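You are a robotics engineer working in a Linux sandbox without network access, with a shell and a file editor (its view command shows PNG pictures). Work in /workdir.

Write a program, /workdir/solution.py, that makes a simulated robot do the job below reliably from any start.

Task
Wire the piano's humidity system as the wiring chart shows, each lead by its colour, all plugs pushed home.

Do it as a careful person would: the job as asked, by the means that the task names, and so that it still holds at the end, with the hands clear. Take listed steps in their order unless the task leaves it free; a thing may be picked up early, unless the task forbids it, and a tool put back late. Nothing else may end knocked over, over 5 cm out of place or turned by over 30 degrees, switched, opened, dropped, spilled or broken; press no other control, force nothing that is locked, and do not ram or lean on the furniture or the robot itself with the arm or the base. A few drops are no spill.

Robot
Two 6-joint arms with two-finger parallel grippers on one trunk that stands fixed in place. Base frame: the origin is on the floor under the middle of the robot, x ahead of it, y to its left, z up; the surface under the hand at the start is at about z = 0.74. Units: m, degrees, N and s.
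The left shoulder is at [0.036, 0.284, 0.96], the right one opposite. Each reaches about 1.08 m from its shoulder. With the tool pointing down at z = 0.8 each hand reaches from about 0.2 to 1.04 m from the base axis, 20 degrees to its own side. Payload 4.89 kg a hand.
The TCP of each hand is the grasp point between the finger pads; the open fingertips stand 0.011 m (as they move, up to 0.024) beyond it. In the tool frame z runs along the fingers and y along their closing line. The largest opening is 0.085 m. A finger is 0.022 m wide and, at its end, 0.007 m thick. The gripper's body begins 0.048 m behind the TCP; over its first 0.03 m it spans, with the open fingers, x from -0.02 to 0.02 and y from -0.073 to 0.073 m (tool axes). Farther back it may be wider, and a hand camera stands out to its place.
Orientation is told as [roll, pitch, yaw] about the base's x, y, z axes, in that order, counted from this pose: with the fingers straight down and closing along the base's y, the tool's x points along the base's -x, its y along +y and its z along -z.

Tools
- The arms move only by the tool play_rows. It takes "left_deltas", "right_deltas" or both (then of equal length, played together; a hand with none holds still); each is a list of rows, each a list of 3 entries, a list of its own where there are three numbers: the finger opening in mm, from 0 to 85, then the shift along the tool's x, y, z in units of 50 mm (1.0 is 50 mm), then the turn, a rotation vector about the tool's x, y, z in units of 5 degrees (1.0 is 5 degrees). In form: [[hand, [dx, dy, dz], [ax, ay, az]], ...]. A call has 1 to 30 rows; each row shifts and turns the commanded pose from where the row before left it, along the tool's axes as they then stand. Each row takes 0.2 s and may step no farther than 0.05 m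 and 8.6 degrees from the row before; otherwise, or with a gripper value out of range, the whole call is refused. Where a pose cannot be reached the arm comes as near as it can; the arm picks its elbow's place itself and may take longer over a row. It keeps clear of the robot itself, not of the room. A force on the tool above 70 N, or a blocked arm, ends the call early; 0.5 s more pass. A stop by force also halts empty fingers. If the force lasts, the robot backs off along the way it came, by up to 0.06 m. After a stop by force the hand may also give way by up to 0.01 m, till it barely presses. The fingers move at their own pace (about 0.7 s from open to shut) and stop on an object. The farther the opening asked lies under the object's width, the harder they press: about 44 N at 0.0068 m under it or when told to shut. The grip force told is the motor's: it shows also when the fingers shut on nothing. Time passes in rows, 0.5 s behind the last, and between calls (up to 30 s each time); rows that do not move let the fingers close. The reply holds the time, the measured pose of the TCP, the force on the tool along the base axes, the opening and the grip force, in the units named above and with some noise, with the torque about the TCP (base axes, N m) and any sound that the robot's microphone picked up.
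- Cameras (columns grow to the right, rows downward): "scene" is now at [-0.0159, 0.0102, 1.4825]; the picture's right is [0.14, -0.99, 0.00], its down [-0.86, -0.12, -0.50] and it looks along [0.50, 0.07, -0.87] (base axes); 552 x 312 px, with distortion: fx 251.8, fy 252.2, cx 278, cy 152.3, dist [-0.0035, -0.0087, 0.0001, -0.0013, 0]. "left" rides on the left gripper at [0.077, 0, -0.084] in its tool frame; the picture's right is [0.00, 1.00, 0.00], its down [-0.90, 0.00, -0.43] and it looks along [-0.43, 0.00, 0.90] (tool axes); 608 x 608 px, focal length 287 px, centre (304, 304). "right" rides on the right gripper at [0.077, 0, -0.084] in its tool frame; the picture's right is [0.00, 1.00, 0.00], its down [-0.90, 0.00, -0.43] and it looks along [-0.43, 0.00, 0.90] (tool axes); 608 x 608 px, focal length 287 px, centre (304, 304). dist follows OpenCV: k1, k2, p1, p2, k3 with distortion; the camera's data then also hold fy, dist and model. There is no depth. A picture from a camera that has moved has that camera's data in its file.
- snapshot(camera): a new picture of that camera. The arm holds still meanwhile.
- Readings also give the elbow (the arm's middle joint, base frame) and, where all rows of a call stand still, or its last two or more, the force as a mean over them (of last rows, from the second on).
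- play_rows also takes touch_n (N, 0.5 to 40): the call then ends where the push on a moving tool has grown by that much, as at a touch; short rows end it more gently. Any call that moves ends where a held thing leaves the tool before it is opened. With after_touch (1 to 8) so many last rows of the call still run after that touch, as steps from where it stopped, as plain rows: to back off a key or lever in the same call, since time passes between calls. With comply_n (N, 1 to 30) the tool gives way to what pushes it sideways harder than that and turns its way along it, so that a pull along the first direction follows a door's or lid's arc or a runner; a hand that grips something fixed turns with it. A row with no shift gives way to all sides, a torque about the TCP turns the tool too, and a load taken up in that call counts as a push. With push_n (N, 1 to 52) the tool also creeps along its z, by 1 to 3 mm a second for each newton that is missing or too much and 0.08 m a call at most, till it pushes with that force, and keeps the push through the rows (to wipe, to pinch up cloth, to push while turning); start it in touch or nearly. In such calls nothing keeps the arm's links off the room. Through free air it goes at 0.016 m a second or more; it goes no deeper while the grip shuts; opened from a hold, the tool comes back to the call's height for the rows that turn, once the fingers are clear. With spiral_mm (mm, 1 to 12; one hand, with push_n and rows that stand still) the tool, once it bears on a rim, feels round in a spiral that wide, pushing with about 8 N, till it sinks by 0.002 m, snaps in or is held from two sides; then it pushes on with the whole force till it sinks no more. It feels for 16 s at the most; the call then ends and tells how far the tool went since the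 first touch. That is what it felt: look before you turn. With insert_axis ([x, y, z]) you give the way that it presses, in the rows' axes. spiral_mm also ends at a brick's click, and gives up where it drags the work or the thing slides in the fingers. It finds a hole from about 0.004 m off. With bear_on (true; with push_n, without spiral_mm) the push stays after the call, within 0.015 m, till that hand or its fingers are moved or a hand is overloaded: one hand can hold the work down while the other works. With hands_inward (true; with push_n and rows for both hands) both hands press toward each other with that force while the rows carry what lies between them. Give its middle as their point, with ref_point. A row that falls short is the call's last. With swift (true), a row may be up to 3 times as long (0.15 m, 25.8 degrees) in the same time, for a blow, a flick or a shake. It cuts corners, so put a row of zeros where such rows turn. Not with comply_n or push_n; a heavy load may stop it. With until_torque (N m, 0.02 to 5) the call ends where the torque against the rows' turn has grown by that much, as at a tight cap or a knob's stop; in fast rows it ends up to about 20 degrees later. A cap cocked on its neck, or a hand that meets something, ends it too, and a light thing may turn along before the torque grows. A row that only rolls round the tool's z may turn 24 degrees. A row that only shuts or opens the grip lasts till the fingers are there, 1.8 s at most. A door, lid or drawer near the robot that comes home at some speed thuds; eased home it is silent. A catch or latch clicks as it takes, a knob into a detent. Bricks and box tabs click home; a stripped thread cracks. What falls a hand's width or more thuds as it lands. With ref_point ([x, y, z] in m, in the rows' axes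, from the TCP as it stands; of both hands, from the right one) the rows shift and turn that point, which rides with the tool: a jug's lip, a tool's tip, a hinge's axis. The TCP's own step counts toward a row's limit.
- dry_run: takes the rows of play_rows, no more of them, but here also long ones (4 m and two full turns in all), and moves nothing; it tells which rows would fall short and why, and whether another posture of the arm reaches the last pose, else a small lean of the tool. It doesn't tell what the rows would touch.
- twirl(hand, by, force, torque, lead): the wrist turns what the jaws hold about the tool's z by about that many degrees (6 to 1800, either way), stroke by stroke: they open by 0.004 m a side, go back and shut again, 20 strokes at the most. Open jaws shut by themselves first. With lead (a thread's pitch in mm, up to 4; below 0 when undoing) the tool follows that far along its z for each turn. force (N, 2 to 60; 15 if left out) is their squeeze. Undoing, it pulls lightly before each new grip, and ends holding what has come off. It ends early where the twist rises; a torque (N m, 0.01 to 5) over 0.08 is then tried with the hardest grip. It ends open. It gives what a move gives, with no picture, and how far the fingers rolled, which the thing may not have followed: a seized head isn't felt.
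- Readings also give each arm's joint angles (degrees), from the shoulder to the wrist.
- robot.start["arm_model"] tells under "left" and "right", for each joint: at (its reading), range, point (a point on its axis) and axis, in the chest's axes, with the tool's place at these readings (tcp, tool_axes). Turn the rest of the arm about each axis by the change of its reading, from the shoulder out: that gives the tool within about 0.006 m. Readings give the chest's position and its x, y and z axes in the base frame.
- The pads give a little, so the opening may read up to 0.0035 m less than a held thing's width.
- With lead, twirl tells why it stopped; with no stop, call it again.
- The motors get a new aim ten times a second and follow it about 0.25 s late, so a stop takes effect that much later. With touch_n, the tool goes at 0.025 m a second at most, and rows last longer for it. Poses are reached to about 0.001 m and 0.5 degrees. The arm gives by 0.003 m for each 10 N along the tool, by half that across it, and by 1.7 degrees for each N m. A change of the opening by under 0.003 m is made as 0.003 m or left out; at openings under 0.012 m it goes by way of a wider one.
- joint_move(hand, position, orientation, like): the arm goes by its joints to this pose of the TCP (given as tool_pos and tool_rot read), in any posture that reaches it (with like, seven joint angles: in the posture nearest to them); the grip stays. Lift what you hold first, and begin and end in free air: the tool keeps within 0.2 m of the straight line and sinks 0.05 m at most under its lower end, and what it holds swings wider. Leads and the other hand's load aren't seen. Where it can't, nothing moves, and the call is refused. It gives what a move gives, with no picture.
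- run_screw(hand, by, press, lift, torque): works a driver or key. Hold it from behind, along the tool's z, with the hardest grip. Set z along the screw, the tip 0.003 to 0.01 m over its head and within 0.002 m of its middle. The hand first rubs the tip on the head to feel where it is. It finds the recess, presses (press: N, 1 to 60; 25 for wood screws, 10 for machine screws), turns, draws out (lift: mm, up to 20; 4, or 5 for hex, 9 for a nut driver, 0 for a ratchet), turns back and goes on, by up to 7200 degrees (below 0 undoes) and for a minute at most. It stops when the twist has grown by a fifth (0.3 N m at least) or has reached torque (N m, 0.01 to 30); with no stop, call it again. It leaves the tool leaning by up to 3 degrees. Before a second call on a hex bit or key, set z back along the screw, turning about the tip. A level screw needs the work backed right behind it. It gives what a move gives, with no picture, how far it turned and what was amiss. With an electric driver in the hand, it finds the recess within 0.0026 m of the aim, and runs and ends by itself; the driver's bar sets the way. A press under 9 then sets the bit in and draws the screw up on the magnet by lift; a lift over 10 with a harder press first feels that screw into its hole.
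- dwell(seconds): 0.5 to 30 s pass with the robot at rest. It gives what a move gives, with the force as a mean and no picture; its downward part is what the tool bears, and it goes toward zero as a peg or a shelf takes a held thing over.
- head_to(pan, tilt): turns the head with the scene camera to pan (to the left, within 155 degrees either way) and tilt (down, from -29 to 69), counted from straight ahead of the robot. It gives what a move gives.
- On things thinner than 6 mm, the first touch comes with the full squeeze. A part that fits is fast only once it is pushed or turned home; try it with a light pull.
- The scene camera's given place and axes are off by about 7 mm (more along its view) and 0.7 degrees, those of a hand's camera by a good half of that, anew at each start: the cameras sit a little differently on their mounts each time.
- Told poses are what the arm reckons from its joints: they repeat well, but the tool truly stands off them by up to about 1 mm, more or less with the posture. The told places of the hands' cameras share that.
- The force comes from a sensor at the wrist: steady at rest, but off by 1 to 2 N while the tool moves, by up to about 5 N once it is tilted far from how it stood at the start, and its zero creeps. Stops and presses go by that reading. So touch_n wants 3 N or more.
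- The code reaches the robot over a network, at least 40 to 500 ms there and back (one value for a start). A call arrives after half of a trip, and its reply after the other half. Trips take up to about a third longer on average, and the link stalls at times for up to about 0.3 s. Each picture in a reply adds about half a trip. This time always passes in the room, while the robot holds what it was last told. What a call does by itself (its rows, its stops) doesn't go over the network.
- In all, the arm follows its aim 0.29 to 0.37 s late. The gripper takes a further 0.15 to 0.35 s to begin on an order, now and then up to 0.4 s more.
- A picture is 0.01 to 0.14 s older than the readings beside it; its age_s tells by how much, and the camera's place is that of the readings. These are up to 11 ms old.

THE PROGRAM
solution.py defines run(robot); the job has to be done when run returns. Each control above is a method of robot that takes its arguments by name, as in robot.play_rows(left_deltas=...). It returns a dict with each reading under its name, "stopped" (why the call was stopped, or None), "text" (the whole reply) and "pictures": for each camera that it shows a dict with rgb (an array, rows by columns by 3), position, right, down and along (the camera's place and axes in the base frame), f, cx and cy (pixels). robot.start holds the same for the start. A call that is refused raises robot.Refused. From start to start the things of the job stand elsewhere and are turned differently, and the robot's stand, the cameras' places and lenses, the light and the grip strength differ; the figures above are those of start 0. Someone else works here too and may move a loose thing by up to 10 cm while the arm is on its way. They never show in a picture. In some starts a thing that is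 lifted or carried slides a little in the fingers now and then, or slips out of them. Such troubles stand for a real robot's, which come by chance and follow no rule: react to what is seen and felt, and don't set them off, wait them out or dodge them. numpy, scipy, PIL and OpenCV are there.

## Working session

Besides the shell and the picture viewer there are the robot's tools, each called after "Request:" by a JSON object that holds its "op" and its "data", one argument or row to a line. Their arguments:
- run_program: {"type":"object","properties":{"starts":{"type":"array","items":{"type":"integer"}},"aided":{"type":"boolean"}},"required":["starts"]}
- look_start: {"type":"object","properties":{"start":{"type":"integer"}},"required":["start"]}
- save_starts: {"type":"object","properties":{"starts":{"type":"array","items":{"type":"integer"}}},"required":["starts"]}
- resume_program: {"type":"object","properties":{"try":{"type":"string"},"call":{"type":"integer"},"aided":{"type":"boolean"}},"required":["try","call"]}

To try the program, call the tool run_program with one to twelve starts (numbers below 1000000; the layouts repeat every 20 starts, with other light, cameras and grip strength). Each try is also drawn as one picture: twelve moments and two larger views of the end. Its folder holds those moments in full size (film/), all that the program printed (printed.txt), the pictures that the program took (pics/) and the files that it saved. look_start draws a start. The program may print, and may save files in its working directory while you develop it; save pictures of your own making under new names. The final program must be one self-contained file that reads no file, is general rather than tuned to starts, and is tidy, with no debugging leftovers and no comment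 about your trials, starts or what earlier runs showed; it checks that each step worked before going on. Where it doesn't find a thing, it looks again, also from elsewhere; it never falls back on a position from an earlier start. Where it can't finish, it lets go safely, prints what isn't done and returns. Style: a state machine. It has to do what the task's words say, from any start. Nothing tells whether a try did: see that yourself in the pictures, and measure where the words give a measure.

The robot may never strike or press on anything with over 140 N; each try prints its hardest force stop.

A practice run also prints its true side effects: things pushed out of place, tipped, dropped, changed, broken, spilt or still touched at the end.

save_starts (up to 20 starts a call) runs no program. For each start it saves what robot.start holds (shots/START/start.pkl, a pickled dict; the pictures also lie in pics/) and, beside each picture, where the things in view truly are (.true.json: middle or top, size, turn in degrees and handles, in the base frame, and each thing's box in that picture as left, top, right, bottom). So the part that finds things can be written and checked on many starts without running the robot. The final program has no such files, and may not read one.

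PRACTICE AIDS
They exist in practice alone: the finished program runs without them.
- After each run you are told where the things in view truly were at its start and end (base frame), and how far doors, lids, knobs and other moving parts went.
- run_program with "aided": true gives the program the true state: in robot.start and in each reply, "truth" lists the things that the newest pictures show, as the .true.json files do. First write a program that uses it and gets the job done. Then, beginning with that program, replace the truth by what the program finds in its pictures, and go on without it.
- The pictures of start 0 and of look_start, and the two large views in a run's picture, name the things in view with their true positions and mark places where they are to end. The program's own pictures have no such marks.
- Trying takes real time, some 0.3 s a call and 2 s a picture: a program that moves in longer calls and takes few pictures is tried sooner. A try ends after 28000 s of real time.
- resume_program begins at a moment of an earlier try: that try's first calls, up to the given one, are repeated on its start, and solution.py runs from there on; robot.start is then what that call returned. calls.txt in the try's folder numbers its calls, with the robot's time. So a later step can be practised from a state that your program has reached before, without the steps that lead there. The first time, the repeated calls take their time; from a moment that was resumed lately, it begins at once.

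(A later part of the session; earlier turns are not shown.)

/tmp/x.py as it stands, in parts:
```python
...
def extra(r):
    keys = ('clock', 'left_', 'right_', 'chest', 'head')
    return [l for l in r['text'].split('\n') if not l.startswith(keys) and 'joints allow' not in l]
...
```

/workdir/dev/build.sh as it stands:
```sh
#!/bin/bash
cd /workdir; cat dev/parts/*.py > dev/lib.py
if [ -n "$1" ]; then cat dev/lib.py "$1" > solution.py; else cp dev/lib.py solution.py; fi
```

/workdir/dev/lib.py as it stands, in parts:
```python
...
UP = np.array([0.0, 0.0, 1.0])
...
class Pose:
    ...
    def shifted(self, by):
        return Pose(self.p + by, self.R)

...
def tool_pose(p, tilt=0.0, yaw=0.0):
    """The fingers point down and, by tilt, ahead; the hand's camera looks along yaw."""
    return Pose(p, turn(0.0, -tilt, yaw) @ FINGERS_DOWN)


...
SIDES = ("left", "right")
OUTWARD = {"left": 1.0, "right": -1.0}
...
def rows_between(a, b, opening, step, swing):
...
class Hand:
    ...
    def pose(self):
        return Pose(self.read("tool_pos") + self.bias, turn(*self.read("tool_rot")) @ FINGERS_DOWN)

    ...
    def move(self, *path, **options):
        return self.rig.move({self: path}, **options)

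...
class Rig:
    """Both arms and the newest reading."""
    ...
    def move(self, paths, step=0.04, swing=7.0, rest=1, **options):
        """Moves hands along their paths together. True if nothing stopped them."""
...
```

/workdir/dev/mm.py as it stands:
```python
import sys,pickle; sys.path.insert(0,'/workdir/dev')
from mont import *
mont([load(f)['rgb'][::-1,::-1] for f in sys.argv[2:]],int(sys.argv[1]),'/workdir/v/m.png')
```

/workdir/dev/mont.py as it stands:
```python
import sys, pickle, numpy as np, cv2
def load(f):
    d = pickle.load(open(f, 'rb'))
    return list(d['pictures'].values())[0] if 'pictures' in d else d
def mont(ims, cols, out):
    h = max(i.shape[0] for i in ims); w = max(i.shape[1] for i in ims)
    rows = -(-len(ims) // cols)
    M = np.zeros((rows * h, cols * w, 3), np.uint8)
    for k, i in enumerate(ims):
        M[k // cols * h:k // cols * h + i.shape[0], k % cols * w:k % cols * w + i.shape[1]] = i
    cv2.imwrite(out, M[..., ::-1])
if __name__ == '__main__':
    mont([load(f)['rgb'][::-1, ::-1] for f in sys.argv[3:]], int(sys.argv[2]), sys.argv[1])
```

Request:
{"op": "run_program", "data": {
  "starts": [6,12,13,17],
  "aided": true
}}

```text
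start 6: the program ran to its end; ended at 68 s after 40 calls; force stops 0; side effects: none; picture: runs/009_start6/film.png
truly, at the start (base frame, m): black lead middle [0.469, 0.047, 0.743]; black plug middle [0.45, 0.26, 0.747], turned 6.0 degrees; black plug middle [0.484, -0.166, 0.747], turned -175.0 degrees; red lead middle [0.498, -0.085, 0.743]; red plug middle [0.497, 0.129, 0.747], turned 1.0 degrees; red plug middle [0.493, -0.299, 0.747], turned 178.0 degrees; white lead middle [0.29, -0.048, 0.743]; white plug middle [0.283, 0.167, 0.747], turned 2.0 degrees; white plug middle [0.296, -0.264, 0.747], turned -178.0 degrees; yellow lead middle [0.473, -0.076, 0.745]; yellow plug middle [0.515, 0.135, 0.747], turned -16.0 degrees; yellow plug middle [0.463, -0.291, 0.747], turned -180.0 degrees; blue lead middle [0.364, 0.033, 0.743]; blue plug middle [0.356, 0.247, 0.747], turned 2.0 degrees; blue plug middle [0.372, -0.181, 0.747], turned -178.0 degrees; felt buffer middle [0.612, 0.35, 0.749], turned -90.0 degrees
truly, at the end (base frame, m): black lead middle [0.47, 0.047, 0.743]; black plug middle [0.45, 0.26, 0.747], turned 6.0 degrees; black plug middle [0.484, -0.166, 0.747], turned -175.0 degrees; red lead middle [0.499, -0.069, 0.743]; red plug middle [0.504, 0.144, 0.747], turned 1.0 degrees; red plug middle [0.494, -0.283, 0.747], turned 178.0 degrees; white lead middle [0.29, -0.048, 0.743]; white plug middle [0.283, 0.167, 0.747], turned 2.0 degrees; white plug middle [0.296, -0.264, 0.747], turned -178.0 degrees; yellow lead middle [0.453, -0.077, 0.743]; yellow plug middle [0.448, 0.138, 0.747], turned -5.0 degrees; yellow plug middle [0.464, -0.292, 0.747], turned 180.0 degrees; blue lead middle [0.364, 0.033, 0.743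]; blue plug middle [0.356, 0.247, 0.747], turned 2.0 degrees; blue plug middle [0.372, -0.181, 0.747], turned -178.0 degrees; pedal box cover middle [0.432, 0.395, 0.768], turned 0.0 degrees
== {'name': 'yellow plug', 'centre': [0.515, 0.135, 0.747], 'size': [0.014, 0.014, 0.052], 'yaw': -16.0, 'tilt': 87, 'foot_top_z': [0.738, 0.757]} dist 0.0045
down False [-0.6 -0.6  1. ] [ 0.0004 -0.0001  0.0015]
w 0.0 [-0.7 -0.4  0.2] 22.6
moved True 0.0 [-0.3  0.5  0.6] []
[{'name': 'yellow plug', 'centre': [0.516, 0.137, 0.747], 'size': [0.014, 0.014, 0.052], 'yaw': -16.0, 'tilt': 90, 'foot_top_z': [0.737, 0.757]}, {'name': 'yellow plug', 'centre': [0.46, -0.289, 0.747], 'size': [0.014, 0.014, 0.052], 'yaw': -180.0, 'tilt': 90, 'foot_top_z': [0.737, 0.757]}]
== {'name': 'yellow plug', 'centre': [0.516, 0.137, 0.747], 'size': [0.014, 0.014, 0.052], 'yaw': -16.0, 'tilt': 90, 'foot_top_z': [0.737, 0.757]} dist 0.003
down True [-0.9  0.1  0.6] [-0.0004 -0.0001 -0.0005]
w 0.0259 [-0.5  0.6  2. ] 27.8
moved True 0.0259 [-0.5 -0.4  0.1] []
[{'name': 'yellow plug', 'centre': [0.448, 0.138, 0.747], 'size': [0.014, 0.014, 0.052], 'yaw': -5.0, 'tilt': 90, 'foot_top_z': [0.74, 0.754]}, {'name': 'yellow plug', 'centre': [0.464, -0.292, 0.747], 'size': [0.014, 0.014, 0.052], 'yaw': 180.0, 'tilt': 90, 'foot_top_z': [0.74, 0.754]}]
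== {'name': 'red plug', 'centre': [0.499, 0.152, 0.747], 'size': [0.014, 0.014, 0.048], 'yaw': 1.0, 'tilt': 90, 'foot_top_z': [0.74, 0.754]} dist 0.0055
down True [-0.1  0.2  0.7] [ 0.0002  0.0001 -0.0006]
w 0.0 [-0.9  0.8  2.3] 22.5
moved True 0.0 [-0.6  0.7  0.4] []
[{'name': 'red plug', 'centre': [0.504, 0.144, 0.747], 'size': [0.014, 0.014, 0.048], 'yaw': 1.0, 'tilt': 90, 'foot_top_z': [0.74, 0.754]}, {'name': 'red plug', 'centre': [0.494, -0.283, 0.747], 'size': [0.014, 0.014, 0.048], 'yaw': 178.0, 'tilt': 90, 'foot_top_z': [0.74, 0.754]}]

start 12: the program ran to its end; ended at 58 s after 40 calls; force stops 0; side effects: none; picture: runs/009_start12/film.png
truly, at the start (base frame, m): black lead middle [0.381, 0.132, 0.743]; black plug middle [0.382, 0.346, 0.747], turned 0.0 degrees; black plug middle [0.378, -0.081, 0.747], turned 180.0 degrees; red lead middle [0.548, -0.016, 0.743]; red plug middle [0.539, 0.198, 0.747], turned 3.0 degrees; red plug middle [0.56, -0.229, 0.747], turned -177.0 degrees; white lead middle [0.337, 0.091, 0.743]; white plug middle [0.342, 0.306, 0.747], turned -1.0 degrees; white plug middle [0.331, -0.125, 0.747], turned 179.0 degrees; yellow lead middle [0.526, 0.117, 0.743]; yellow plug middle [0.512, 0.333, 0.747], turned 4.0 degrees; yellow plug middle [0.541, -0.098, 0.747], turned -176.0 degrees; blue lead middle [0.447, -0.019, 0.743]; blue plug middle [0.414, 0.193, 0.747], turned 9.0 degrees; blue plug middle [0.479, -0.23, 0.747], turned -171.0 degrees; felt buffer middle [0.662, 0.45, 0.749], turned -90.0 degrees
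truly, at the end (base frame, m): black lead middle [0.381, 0.132, 0.743]; black plug middle [0.382, 0.346, 0.747], turned 0.0 degrees; black plug middle [0.378, -0.081, 0.747], turned 180.0 degrees; red lead middle [0.506, -0.024, 0.743]; red plug middle [0.471, 0.185, 0.747], turned 15.0 degrees; red plug middle [0.487, -0.233, 0.747], turned 165.0 degrees; white lead middle [0.337, 0.091, 0.743]; white plug middle [0.342, 0.306, 0.747], turned -1.0 degrees; white plug middle [0.331, -0.125, 0.747], turned 179.0 degrees; yellow lead middle [0.498, 0.115, 0.744]; yellow plug middle [0.512, 0.33, 0.747], turned 2.0 degrees; yellow plug middle [0.469, -0.099, 0.747], turned 176.0 degrees; blue lead middle [0.446, -0.019, 0.743]; blue plug middle [0.414, 0.192, 0.747], turned 9.0 degrees; blue plug middle [0.466, -0.231, 0.747], turned -179.0 degrees; polish bottle middle [0.375, -0.47, 0.799], turned -90.0 degrees
== {'name': 'red plug', 'centre': [0.56, -0.229, 0.747], 'size': [0.014, 0.014, 0.048], 'yaw': -177.0, 'tilt': 90, 'foot_top_z': [0.739, 0.755]} dist 0.0045
down True [ 0.4 -1.  -0.1] [ 0.0003 -0.0001 -0.0001]
w 0.026 [ 0.  -0.8  1.5] 29.7
moved True 0.026 [ 0.8 -0.5  0.2] []
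[{'name': 'red plug', 'centre': [0.543, 0.185, 0.747], 'size': [0.014, 0.014, 0.048], 'yaw': 13.0, 'tilt': 90, 'foot_top_z': [0.737, 0.757]}, {'name': 'red plug', 'centre': [0.49, -0.233, 0.747], 'size': [0.014, 0.014, 0.048], 'yaw': 169.0, 'tilt': 90, 'foot_top_z': [0.738, 0.756]}]
== {'name': 'red plug', 'centre': [0.543, 0.185, 0.747], 'size': [0.014, 0.014, 0.048], 'yaw': 13.0, 'tilt': 90, 'foot_top_z': [0.737, 0.757]} dist 0.003
down True [ 0.3  0.5 -0.1] [ 0.     -0.0007 -0.0002]
w 0.026 [-0.6 -0.2  2.8] 30.0
moved True 0.026 [-0.6 -0.2  0.8] []
[{'name': 'red plug', 'centre': [0.471, 0.185, 0.747], 'size': [0.014, 0.014, 0.048], 'yaw': 15.0, 'tilt': 90, 'foot_top_z': [0.74, 0.754]}, {'name': 'red plug', 'centre': [0.487, -0.233, 0.747], 'size': [0.014, 0.014, 0.048], 'yaw': 165.0, 'tilt': 90, 'foot_top_z': [0.74, 0.754]}]
== {'name': 'yellow plug', 'centre': [0.541, -0.098, 0.747], 'size': [0.014, 0.014, 0.052], 'yaw': -176.0, 'tilt': 90, 'foot_top_z': [0.74, 0.754]} dist 0.0055
down True [-0.3 -1.4  0.4] [ 0.0004  0.0006 -0.0007]
w 0.026 [-0.4 -1.4  0.6] 29.8
moved True 0.026 [-0.1 -1.4  0.1] []
[{'name': 'yellow plug', 'centre': [0.512, 0.33, 0.747], 'size': [0.014, 0.014, 0.052], 'yaw': 2.0, 'tilt': 90, 'foot_top_z': [0.74, 0.754]}, {'name': 'yellow plug', 'centre': [0.469, -0.099, 0.747], 'size': [0.014, 0.014, 0.052], 'yaw': 176.0, 'tilt': 90, 'foot_top_z': [0.739, 0.755]}]

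start 13: the program ran to its end; ended at 57 s after 40 calls; force stops 1, the hardest at 70 N; side effects: none; picture: runs/009_start13/film.png
truly, at the start (base frame, m): black lead middle [0.33, -0.056, 0.743]; black plug middle [0.318, 0.158, 0.747], turned 3.0 degrees; black plug middle [0.34, -0.269, 0.747], turned -177.0 degrees; red lead middle [0.438, 0.021, 0.744]; red plug middle [0.42, 0.232, 0.747], turned 0.0 degrees; red plug middle [0.511, -0.175, 0.747], turned -146.0 degrees; white lead middle [0.314, -0.15, 0.743]; white plug middle [0.314, 0.065, 0.747], turned 0.0 degrees; white plug middle [0.314, -0.366, 0.747], turned -180.0 degrees; yellow lead middle [0.481, -0.084, 0.743]; yellow plug middle [0.502, 0.13, 0.747], turned -6.0 degrees; yellow plug middle [0.5, -0.296, 0.747], turned -163.0 degrees; blue lead middle [0.425, -0.176, 0.743]; blue plug middle [0.387, 0.034, 0.747], turned 10.0 degrees; blue plug middle [0.464, -0.386, 0.747], turned -167.0 degrees; felt buffer middle [0.612, 0.3, 0.749], turned -90.0 degrees
truly, at the end (base frame, m): black lead middle [0.33, -0.056, 0.743]; black plug middle [0.318, 0.158, 0.747], turned 3.0 degrees; black plug middle [0.34, -0.269, 0.747], turned -177.0 degrees; red lead middle [0.443, 0.019, 0.744]; red plug middle [0.42, 0.23, 0.747], turned -1.0 degrees; red plug middle [0.516, -0.178, 0.747], turned -146.0 degrees; white lead middle [0.314, -0.15, 0.743]; white plug middle [0.314, 0.065, 0.747], turned 0.0 degrees; white plug middle [0.314, -0.366, 0.747], turned -180.0 degrees; yellow lead middle [0.481, -0.084, 0.743]; yellow plug middle [0.501, 0.13, 0.747], turned -6.0 degrees; yellow plug middle [0.5, -0.297, 0.747], turned -164.0 degrees; blue lead middle [0.425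, -0.176, 0.743]; blue plug middle [0.387, 0.034, 0.747], turned 10.0 degrees; blue plug middle [0.464, -0.386, 0.747], turned -167.0 degrees; pedal box cover middle [0.432, 0.345, 0.768], turned 0.0 degrees
== {'name': 'red plug', 'centre': [0.511, -0.175, 0.747], 'size': [0.014, 0.014, 0.048], 'yaw': -146.0, 'tilt': 89, 'foot_top_z': [0.739, 0.756]} dist 0.0045
down True [-3.8 -0.5  1.8] [-0.0001 -0.0001 -0.0003]
w 0.0 [-2.9 -0.8  7.3] 17.2
moved False 0.0 [-0.4 -0.3  0.5] ['stopped in row 3 (right hand): the held thing left the tool; the commanded pose is now the measured one']
[{'name': 'red plug', 'centre': [0.42, 0.23, 0.747], 'size': [0.014, 0.014, 0.048], 'yaw': -1.0, 'tilt': 90, 'foot_top_z': [0.739, 0.755]}, {'name': 'red plug', 'centre': [0.516, -0.178, 0.747], 'size': [0.014, 0.014, 0.048], 'yaw': -146.0, 'tilt': 89, 'foot_top_z': [0.739, 0.755]}]
== {'name': 'red plug', 'centre': [0.516, -0.178, 0.747], 'size': [0.014, 0.014, 0.048], 'yaw': -146.0, 'tilt': 89, 'foot_top_z': [0.739, 0.755]} dist 0.003
down False [-0.3 -0.3  0.2] [-0.0056 -0.0007  0.0249]
w 0.0 [-0.1 -0.4  0.3] 21.3
moved True 0.0 [-0.5 -0.3  0.1] ['stops so far: 1, the hardest at 70 N']
[{'name': 'red plug', 'centre': [0.42, 0.23, 0.747], 'size': [0.014, 0.014, 0.048], 'yaw': -1.0, 'tilt': 90, 'foot_top_z': [0.739, 0.755]}, {'name': 'red plug', 'centre': [0.516, -0.178, 0.747], 'size': [0.014, 0.014, 0.048], 'yaw': -146.0, 'tilt': 89, 'foot_top_z': [0.739, 0.755]}]
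== {'name': 'red plug', 'centre': [0.516, -0.178, 0.747], 'size': [0.014, 0.014, 0.048], 'yaw': -146.0, 'tilt': 89, 'foot_top_z': [0.739, 0.755]} dist 0.0055
down False [-0.8 -0.6  0.6] [-0.0042  0.0002  0.0264]
w 0.0 [-0.5 -0.5  0.4] 22.0
moved True 0.0 [-0.5 -0.5  0.6] ['stops so far: 1, the hardest at 70 N']
[{'name': 'red plug', 'centre': [0.42, 0.23, 0.747], 'size': [0.014, 0.014, 0.048], 'yaw': -1.0, 'tilt': 90, 'foot_top_z': [0.739, 0.755]}, {'name': 'red plug', 'centre': [0.516, -0.178, 0.747], 'size': [0.014, 0.014, 0.048], 'yaw': -146.0, 'tilt': 89, 'foot_top_z': [0.739, 0.755]}]

start 17: the program ran to its end; ended at 50 s after 40 calls; force stops 0; side effects: none; picture: runs/009_start17/film.png
truly, at the start (base frame, m): black lead middle [0.384, -0.09, 0.743]; black plug middle [0.372, 0.123, 0.747], turned 3.0 degrees; black plug middle [0.394, -0.304, 0.747], turned -177.0 degrees; red lead middle [0.504, -0.118, 0.744]; red plug middle [0.475, 0.092, 0.747], turned -1.0 degrees; red plug middle [0.547, -0.326, 0.747], turned -175.0 degrees; white lead middle [0.332, -0.046, 0.743]; white plug middle [0.334, 0.17, 0.747], turned 0.0 degrees; white plug middle [0.33, -0.261, 0.747], turned 180.0 degrees; yellow lead middle [0.516, 0.014, 0.744]; yellow plug middle [0.518, 0.228, 0.747], turned -4.0 degrees; yellow plug middle [0.466, -0.186, 0.751], turned 143.0 degrees; blue lead middle [0.506, -0.073, 0.744]; blue plug middle [0.568, 0.131, 0.747], turned -13.0 degrees; blue plug middle [0.455, -0.279, 0.747], turned 174.0 degrees; felt buffer middle [0.662, 0.35, 0.749], turned -90.0 degrees
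truly, at the end (base frame, m): black lead middle [0.384, -0.09, 0.743]; black plug middle [0.372, 0.123, 0.747], turned 3.0 degrees; black plug middle [0.394, -0.304, 0.747], turned -177.0 degrees; red lead middle [0.504, -0.118, 0.744]; red plug middle [0.476, 0.092, 0.747], turned -1.0 degrees; red plug middle [0.549, -0.326, 0.747], turned -174.0 degrees; white lead middle [0.332, -0.046, 0.743]; white plug middle [0.334, 0.17, 0.747], turned 0.0 degrees; white plug middle [0.33, -0.261, 0.747], turned 180.0 degrees; yellow lead middle [0.517, 0.014, 0.744]; yellow plug middle [0.517, 0.229, 0.747], turned -4.0 degrees; yellow plug middle [0.466, -0.186, 0.751], turned 143.0 degrees; blue lead middle [0.504, -0.068, 0.744]; blue plug middle [0.571, 0.135, 0.747], turned -19.0 degrees; blue plug middle [0.454, -0.275, 0.747], turned 172.0 degrees; polish bottle middle [0.375, -0.57, 0.799], turned -90.0 degrees
== {'name': 'blue plug', 'centre': [0.568, 0.131, 0.747], 'size': [0.014, 0.014, 0.048], 'yaw': -13.0, 'tilt': 90, 'foot_top_z': [0.739, 0.755]} dist 0.0045
down True [-0.3  0.4  1.4] [-0.0001  0.0001  0.0005]
w 0.0 [0.  0.5 1.6] 18.6
moved True 0.0 [ 0.3 -0.6  0.5] []
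[{'name': 'blue plug', 'centre': [0.571, 0.135, 0.747], 'size': [0.014, 0.014, 0.048], 'yaw': -19.0, 'tilt': 90, 'foot_top_z': [0.739, 0.755]}, {'name': 'blue plug', 'centre': [0.454, -0.275, 0.747], 'size': [0.014, 0.014, 0.048], 'yaw': 172.0, 'tilt': 90, 'foot_top_z': [0.739, 0.755]}]
== {'name': 'blue plug', 'centre': [0.571, 0.135, 0.747], 'size': [0.014, 0.014, 0.048], 'yaw': -19.0, 'tilt': 90, 'foot_top_z': [0.739, 0.755]} dist 0.003
down False [-0.4  0.2  0.2] [-0.0033 -0.0004  0.0214]
w 0.0 [-0.2  0.   0.5] 17.7
moved True 0.0 [-0.1  0.   0.3] []
[{'name': 'blue plug', 'centre': [0.571, 0.135, 0.747], 'size': [0.014, 0.014, 0.048], 'yaw': -19.0, 'tilt': 90, 'foot_top_z': [0.739, 0.755]}, {'name': 'blue plug', 'centre': [0.454, -0.275, 0.747], 'size': [0.014, 0.014, 0.048], 'yaw': 172.0, 'tilt': 90, 'foot_top_z': [0.739, 0.755]}]
== {'name': 'blue plug', 'centre': [0.571, 0.135, 0.747], 'size': [0.014, 0.014, 0.048], 'yaw': -19.0, 'tilt': 90, 'foot_top_z': [0.739, 0.755]} dist 0.0055
down False [-0.3  0.1  0.4] [-0.0026 -0.0002  0.0128]
w 0.0 [0.6 0.7 0.5] 17.6
moved True 0.0 [0.2 0.4 0.1] []
[{'name': 'blue plug', 'centre': [0.571, 0.135, 0.747], 'size': [0.014, 0.014, 0.048], 'yaw': -19.0, 'tilt': 90, 'foot_top_z': [0.739, 0.755]}, {'name': 'blue plug', 'centre': [0.454, -0.275, 0.747], 'size': [0.014, 0.014, 0.048], 'yaw': 172.0, 'tilt': 90, 'foot_top_z': [0.739, 0.755]}]
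```

```bash
cd /workdir && python3 dev/mm.py 3 runs/009_start17/{a0,b0,b1}.pkl runs/009_start6/{a0,b1,b2}.pkl && cat runs/009_start13/calls.txt | head -30
```

```text
1 3.0 s play_rows
2 3.3 s snapshot
3 6.5 s play_rows
4 6.8 s snapshot
5 9.6 s play_rows
6 12.0 s play_rows
7 12.2 s snapshot
8 13.7 s play_rows
9 13.9 s snapshot
10 15.8 s play_rows
11 17.1 s play_rows
12 17.4 s snapshot
13 20.8 s play_rows
14 21.1 s snapshot
15 21.5 s snapshot
16 24.7 s play_rows
17 24.9 s snapshot
18 26.5 s play_rows
19 28.9 s play_rows
20 29.1 s snapshot
21 32.0 s play_rows
22 32.2 s snapshot
23 34.1 s play_rows
24 35.4 s play_rows
25 35.6 s snapshot
26 39.1 s play_rows
27 39.3 s snapshot
28 39.7 s snapshot
29 42.9 s play_rows
30 43.2 s snapshot
```

View /workdir/v/m.png

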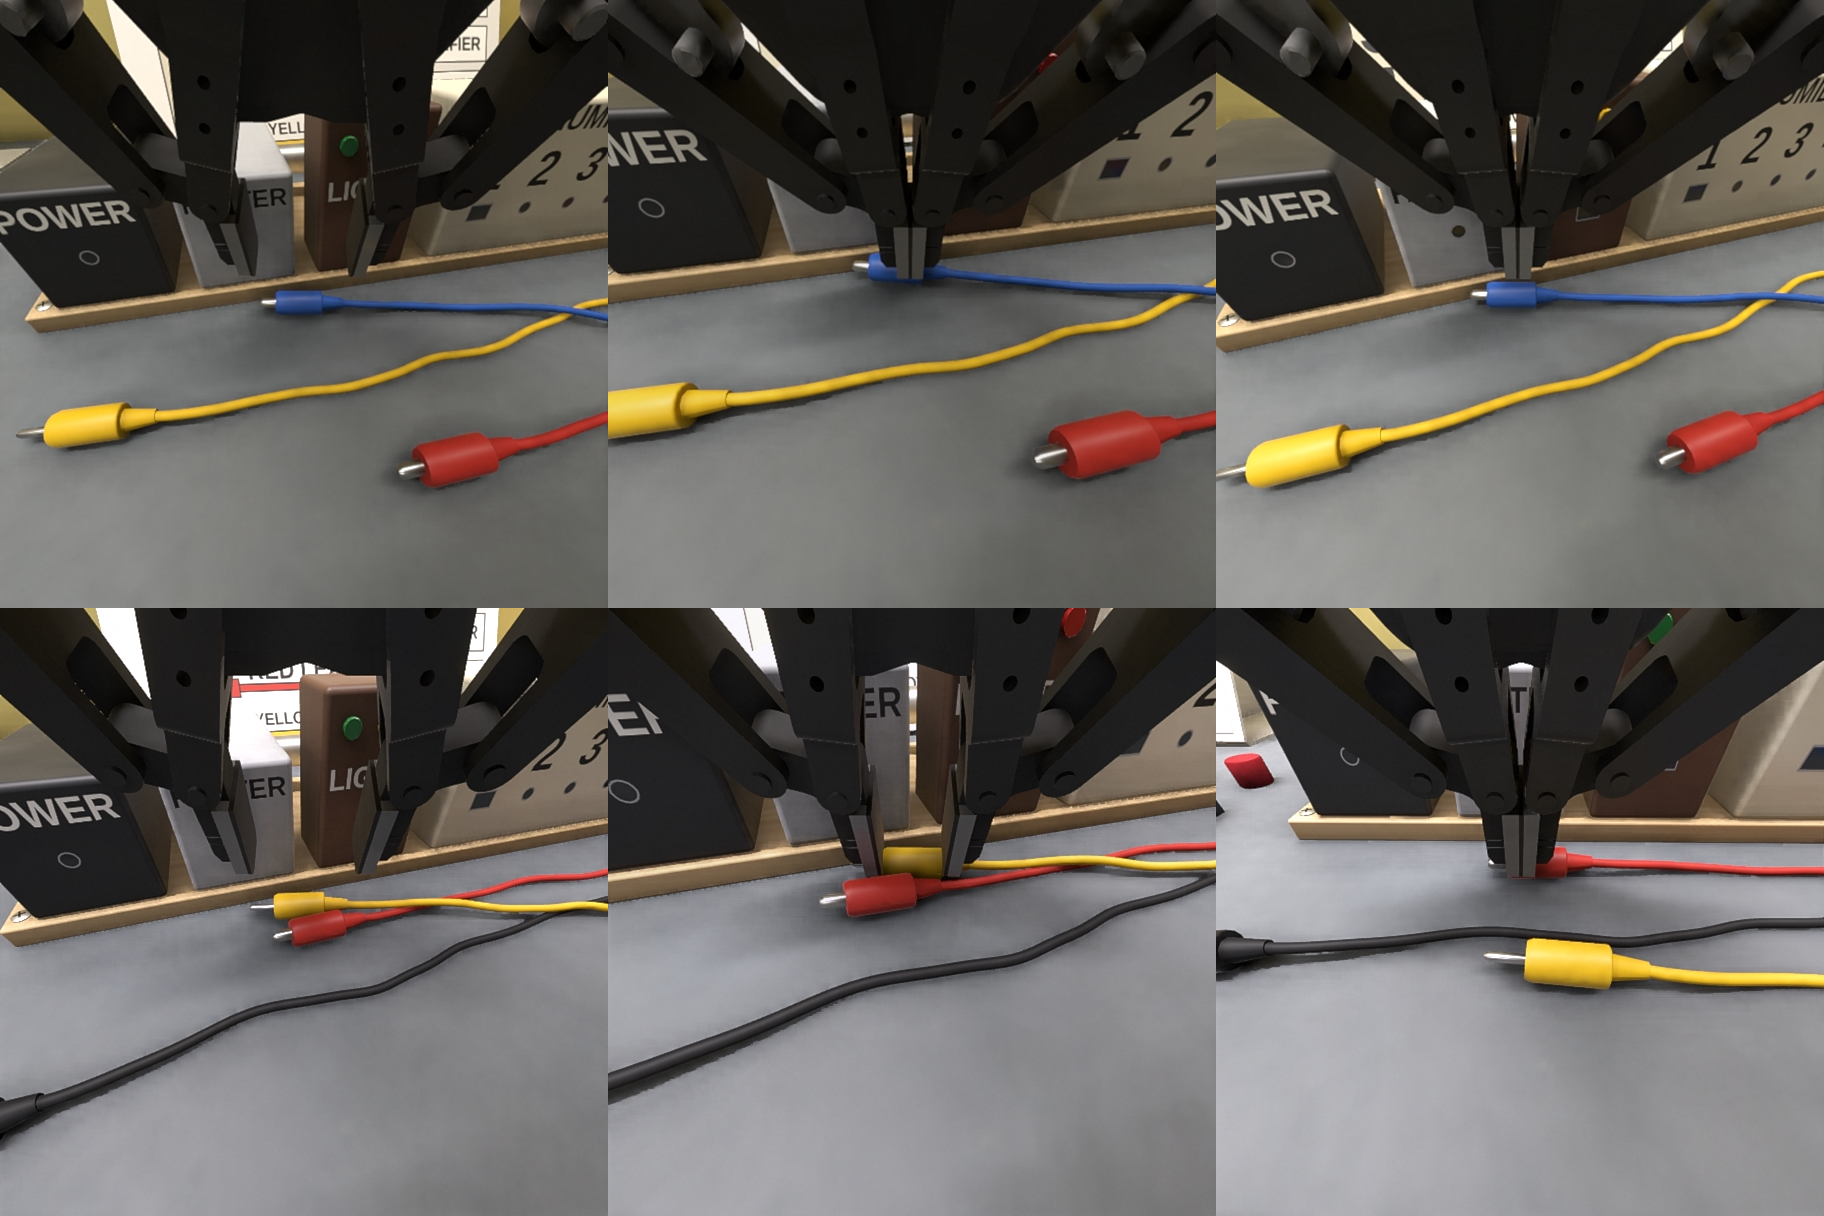

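```bash
cd /workdir && cat > dev/x_reach.py <<'EOF'
def run(robot):
    rig = Rig(robot)
    park = {s: tool_pose([0.35, OUTWARD[s] * 0.62, 1.1]) for s in SIDES}
    side = 'left' if robot.start['left_tool_pos'][0] < 0.53 and robot.start['left_tool_pos'][0] > 0.52 else 'right'
    other = 'right' if side == 'left' else 'left'
    h = rig.hands[side]
    rig.move({rig.hands[other]: [park[other]]}); print(extra(rig.reading), rig.hands[other].pose.p)
    h.move(tool_pose([0.46, 0, 1.06])); print(extra(rig.reading), h.pose.p)
    shown = set()
    for tilt, yaw in [(10, -120), (10, -90), (10, -45), (10, 0), (25, 0), (10, 45), (10, 90), (10, 120), (0, 180)]:
        print('tilt', tilt, 'yaw', yaw)
        for x in (0.58, 0.4, 0.33, 0.27):
            line = ''
            for y in (0.46, 0.3, 0.15, 0, -0.15, -0.3, -0.44):
                T = tool_pose([x, y, 0.77], tilt, yaw)
                rows = rows_between(h.aim, T.shifted(0.1 * UP), 0.03, 0.1, 20) + rows_between(T.shifted(0.1 * UP), T, 0.03, 0.1, 20)
                r = robot.dry_run(**{side + '_deltas': rows})
                key = r['text'][:25]
                if key not in shown: shown.add(key); print({k: v for k, v in r.items() if k != 'pictures'})
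                line += ' X' if 'short' in r['text'] and 'no row' not in r['text'] else ' .'
            print(x, line)
EOF
cat dev/x_common.py dev/x_reach.py > /tmp/x.py && dev/build.sh /tmp/x.py
```

```text
(no output)
```

Request:
{"op": "run_program", "data": {
  "starts": [0,1]
}}

```text
start 0: the program ran to its end; ended at 25 s after 254 calls; force stops 0; side effects: none; picture: runs/010_start0/film.png
truly, at the start (base frame, m): black lead middle [0.455, 0.086, 0.744]; black plug middle [0.401, 0.293, 0.747], turned 13.0 degrees; black plug middle [0.497, -0.122, 0.747], turned -177.0 degrees; red lead middle [0.42, -0.038, 0.743]; red plug middle [0.414, 0.176, 0.747], turned 1.0 degrees; red plug middle [0.425, -0.252, 0.747], turned -178.0 degrees; white lead middle [0.288, 0.006, 0.743]; white plug middle [0.292, 0.221, 0.747], turned -1.0 degrees; white plug middle [0.284, -0.21, 0.747], turned 179.0 degrees; yellow lead middle [0.466, -0.039, 0.743]; yellow plug middle [0.48, 0.17, 0.747], turned 14.0 degrees; yellow plug middle [0.462, -0.247, 0.747], turned -162.0 degrees; blue lead middle [0.376, -0.055, 0.743]; blue plug middle [0.37, 0.159, 0.747], turned 2.0 degrees; blue plug middle [0.382, -0.268, 0.747], turned -178.0 degrees; felt buffer middle [0.612, 0.35, 0.749], turned -90.0 degrees
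truly, at the end (base frame, m): black lead middle [0.455, 0.086, 0.744]; black plug middle [0.401, 0.293, 0.747], turned 13.0 degrees; black plug middle [0.497, -0.122, 0.747], turned -177.0 degrees; red lead middle [0.42, -0.038, 0.743]; red plug middle [0.414, 0.176, 0.747], turned 1.0 degrees; red plug middle [0.425, -0.252, 0.747], turned -178.0 degrees; white lead middle [0.288, 0.006, 0.743]; white plug middle [0.292, 0.221, 0.747], turned -1.0 degrees; white plug middle [0.284, -0.21, 0.747], turned 179.0 degrees; yellow lead middle [0.466, -0.039, 0.743]; yellow plug middle [0.48, 0.17, 0.747], turned 14.0 degrees; yellow plug middle [0.462, -0.247, 0.747], turned -162.0 degrees; blue lead middle [0.376, -0.055, 0.743]; blue plug middle [0.37, 0.159, 0.747], turned 2.0 degrees; blue plug middle [0.382, -0.268, 0.747], turned -178.0 degrees; polish bottle middle [0.325, -0.57, 0.799], turned -90.0 degrees
[] [ 0.3494 -0.6196  1.0998]
[] [ 4.5950e-01 -3.0000e-04  1.0594e+00]
tilt 10 yaw -120
{'stopped': None, 'text': 'every row is in reach', 'every row is in reach': ''}
{'stopped': None, 'text': 'left hand would fall short: row 6, 7, 8 (row 6: joint 3 at its end (1 is at the shoulder); short by 0.013 m and 3.0 degrees; no clear posture reaches the last pose from here)', 'left hand would fall short': 'row 6, 7, 8 (row 6: joint 3 at its end (1 is at the shoulder); short by 0.013 m and 3.0 degrees; no clear posture reaches the last pose from here)'}
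0.58  . . . . . . X
0.4  . . . . . . .
0.33  . . . . . . .
0.27  X X . . . X X
tilt 10 yaw -90
0.58  . . . . . . X
0.4  . . . . . . .
0.33  . . . . . . X
0.27  X X . . . X X
tilt 10 yaw -45
0.58  . . . . . . X
0.4  . . . . . . .
0.33  X X . . . . X
0.27  X X . . . X X
tilt 10 yaw 0
0.58  . . . . . . X
0.4  . . . . . . .
0.33  X X . . . X X
0.27  X X . . . X X
tilt 25 yaw 0
0.58  . . . . . . X
0.4  X X . . . X X
0.33  X X . . . X X
0.27  X X . . . X X
tilt 10 yaw 45
0.58  . . . . . . X
0.4  . . . . . . X
0.33  X . . . . X X
0.27  X X . . . X X
tilt 10 yaw 90
0.58  . . . . . X X
0.4  . . . . . . X
0.33  X . . . . . X
0.27  X X . . . X X
tilt 10 yaw 120
0.58  . . . . . X X
0.4  . . . . . . X
0.33  . . . . . X X
0.27  X . . . X X X
tilt 0 yaw 180
0.58  . X X X X X X
0.4  . X X X X X X
0.33  . X X X X X X
0.27  X X X X X X X

start 1: the program ran to its end; ended at 61 s after 254 calls; force stops 0; side effects: none; picture: runs/010_start1/film.png
truly, at the start (base frame, m): black lead middle [0.4, 0.102, 0.744]; black plug middle [0.394, 0.313, 0.747], turned -11.0 degrees; black plug middle [0.422, -0.109, 0.747], turned -180.0 degrees; red lead middle [0.51, 0.174, 0.743]; red plug middle [0.491, 0.387, 0.747], turned 5.0 degrees; red plug middle [0.531, -0.038, 0.747], turned -175.0 degrees; white lead middle [0.404, 0.034, 0.743]; white plug middle [0.415, 0.249, 0.747], turned -1.0 degrees; white plug middle [0.393, -0.181, 0.747], turned 177.0 degrees; yellow lead middle [0.566, 0.177, 0.743]; yellow plug middle [0.562, 0.393, 0.747], turned 1.0 degrees; yellow plug middle [0.571, -0.039, 0.747], turned -179.0 degrees; blue lead middle [0.503, 0.059, 0.743]; blue plug middle [0.489, 0.273, 0.747], turned 4.0 degrees; blue plug middle [0.517, -0.154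, 0.747], turned -176.0 degrees; pedal box cover middle [0.532, 0.545, 0.768], turned 0.0 degrees
truly, at the end (base frame, m): black lead middle [0.4, 0.102, 0.744]; black plug middle [0.394, 0.313, 0.747], turned -11.0 degrees; black plug middle [0.422, -0.109, 0.747], turned -180.0 degrees; red lead middle [0.51, 0.174, 0.743]; red plug middle [0.491, 0.387, 0.747], turned 5.0 degrees; red plug middle [0.531, -0.038, 0.747], turned -175.0 degrees; white lead middle [0.404, 0.034, 0.743]; white plug middle [0.415, 0.249, 0.747], turned -1.0 degrees; white plug middle [0.393, -0.181, 0.747], turned 177.0 degrees; yellow lead middle [0.566, 0.177, 0.743]; yellow plug middle [0.562, 0.393, 0.747], turned 1.0 degrees; yellow plug middle [0.571, -0.039, 0.747], turned -179.0 degrees; blue lead middle [0.503, 0.059, 0.743]; blue plug middle [0.489, 0.273, 0.747], turned 4.0 degrees; blue plug middle [0.517, -0.154, 0.747], turned -176.0 degrees; pedal box cover middle [0.532, 0.545, 0.768], turned 0.0 degrees
[] [0.3501 0.6193 1.1001]
[] [4.6020e-01 1.0000e-04 1.0598e+00]
tilt 10 yaw -120
{'stopped': None, 'text': 'right hand would fall short: row 5, 6, 7, 8 (row 5: joint 3 at its end (1 is at the shoulder); short by 0.028 m and 6.0 degrees; no clear posture reaches the last pose from here)', 'right hand would fall short': 'row 5, 6, 7, 8 (row 5: joint 3 at its end (1 is at the shoulder); short by 0.028 m and 6.0 degrees; no clear posture reaches the last pose from here)'}
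{'stopped': None, 'text': 'every row is in reach', 'every row is in reach': ''}
0.58  X X . . . . .
0.4  X . . . . . .
0.33  X X . . . . .
0.27  X X X . . . X
tilt 10 yaw -90
0.58  X X . . . . .
0.4  X . . . . . .
0.33  X . . . . . X
0.27  X X . . . X X
tilt 10 yaw -45
0.58  X . . . . . .
0.4  X . . . . . .
0.33  X X . . . . X
0.27  X X . . . X X
tilt 10 yaw 0
0.58  X . . . . . .
0.4  X . . . . . .
0.33  X X . . . X X
0.27  X X . . . X X
tilt 25 yaw 0
0.58  X . . . . . .
0.4  X . . . . X X
0.33  X X . . . X X
0.27  X X . . . X X
tilt 10 yaw 45
0.58  X . . . . . .
0.4  . . . . . . .
0.33  X . . . . X X
0.27  X X . . . X X
tilt 10 yaw 90
0.58  X . . . . . .
0.4  . . . . . . .
0.33  X . . . . . .
0.27  X X . . . X X
tilt 10 yaw 120
0.58  X . . . . . .
0.4  . . . . . . .
0.33  . . . . . . .
0.27  X X . . . X X
tilt 0 yaw 180
0.58  X . . . . X X
0.4  X . . . . X X
0.33  X . . . . X X
0.27  X X . . . X X
```

```bash
cd /workdir && grep -h -o '{"name": "\(pedal\|polish\|felt\)[^}]*}' shots/*/pics/*.true.json | sort -u -k2,3 | cut -c1-260 | head; cat shots/*/pics/*.true.json | grep -o '"name": "[^"]*"' | sort | uniq -c; ls runs/009_start13 runs/009_start13/film | head -30
```

```text
{"name": "felt buffer", "centre": [0.612, 0.35, 0.749], "size": [0.022, 0.022, 0.018], "yaw": -90.0, "tilt": 0, "foot_top_z": [0.74, 0.758], "box": [395, 283, 413, 301]}
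{"name": "pedal box cover", "centre": [0.532, 0.545, 0.768], "size": [0.268, 0.11, 0.056], "yaw": 0.0, "tilt": 0, "foot_top_z": [0.74, 0.796], "box": [378, 87, 493, 288]}
     60 "name": "black lead"
    120 "name": "black plug"
     60 "name": "blue lead"
    120 "name": "blue plug"
     33 "name": "felt buffer"
      9 "name": "key cleaner bottle"
      6 "name": "pedal box cover"
     60 "name": "red lead"
    120 "name": "red plug"
     60 "name": "white lead"
    120 "name": "white plug"
     12 "name": "wiring chart"
     60 "name": "yellow lead"
    120 "name": "yellow plug"
runs/009_start13:
a0.pkl
a1.pkl
a2.pkl
b0.pkl
b1.pkl
b2.pkl
c0.pkl
c1.pkl
c2.pkl
calls.txt
d0.pkl
d1.pkl
d2.pkl
film
film.png
pics
printed.txt
solution.py

runs/009_start13/film:
00_0s.png
01_3s.png
02_16s.png
03_21s.png
04_21s.png
05_27s.png
06_39s.png
07_39s.png
08_45s.png
```

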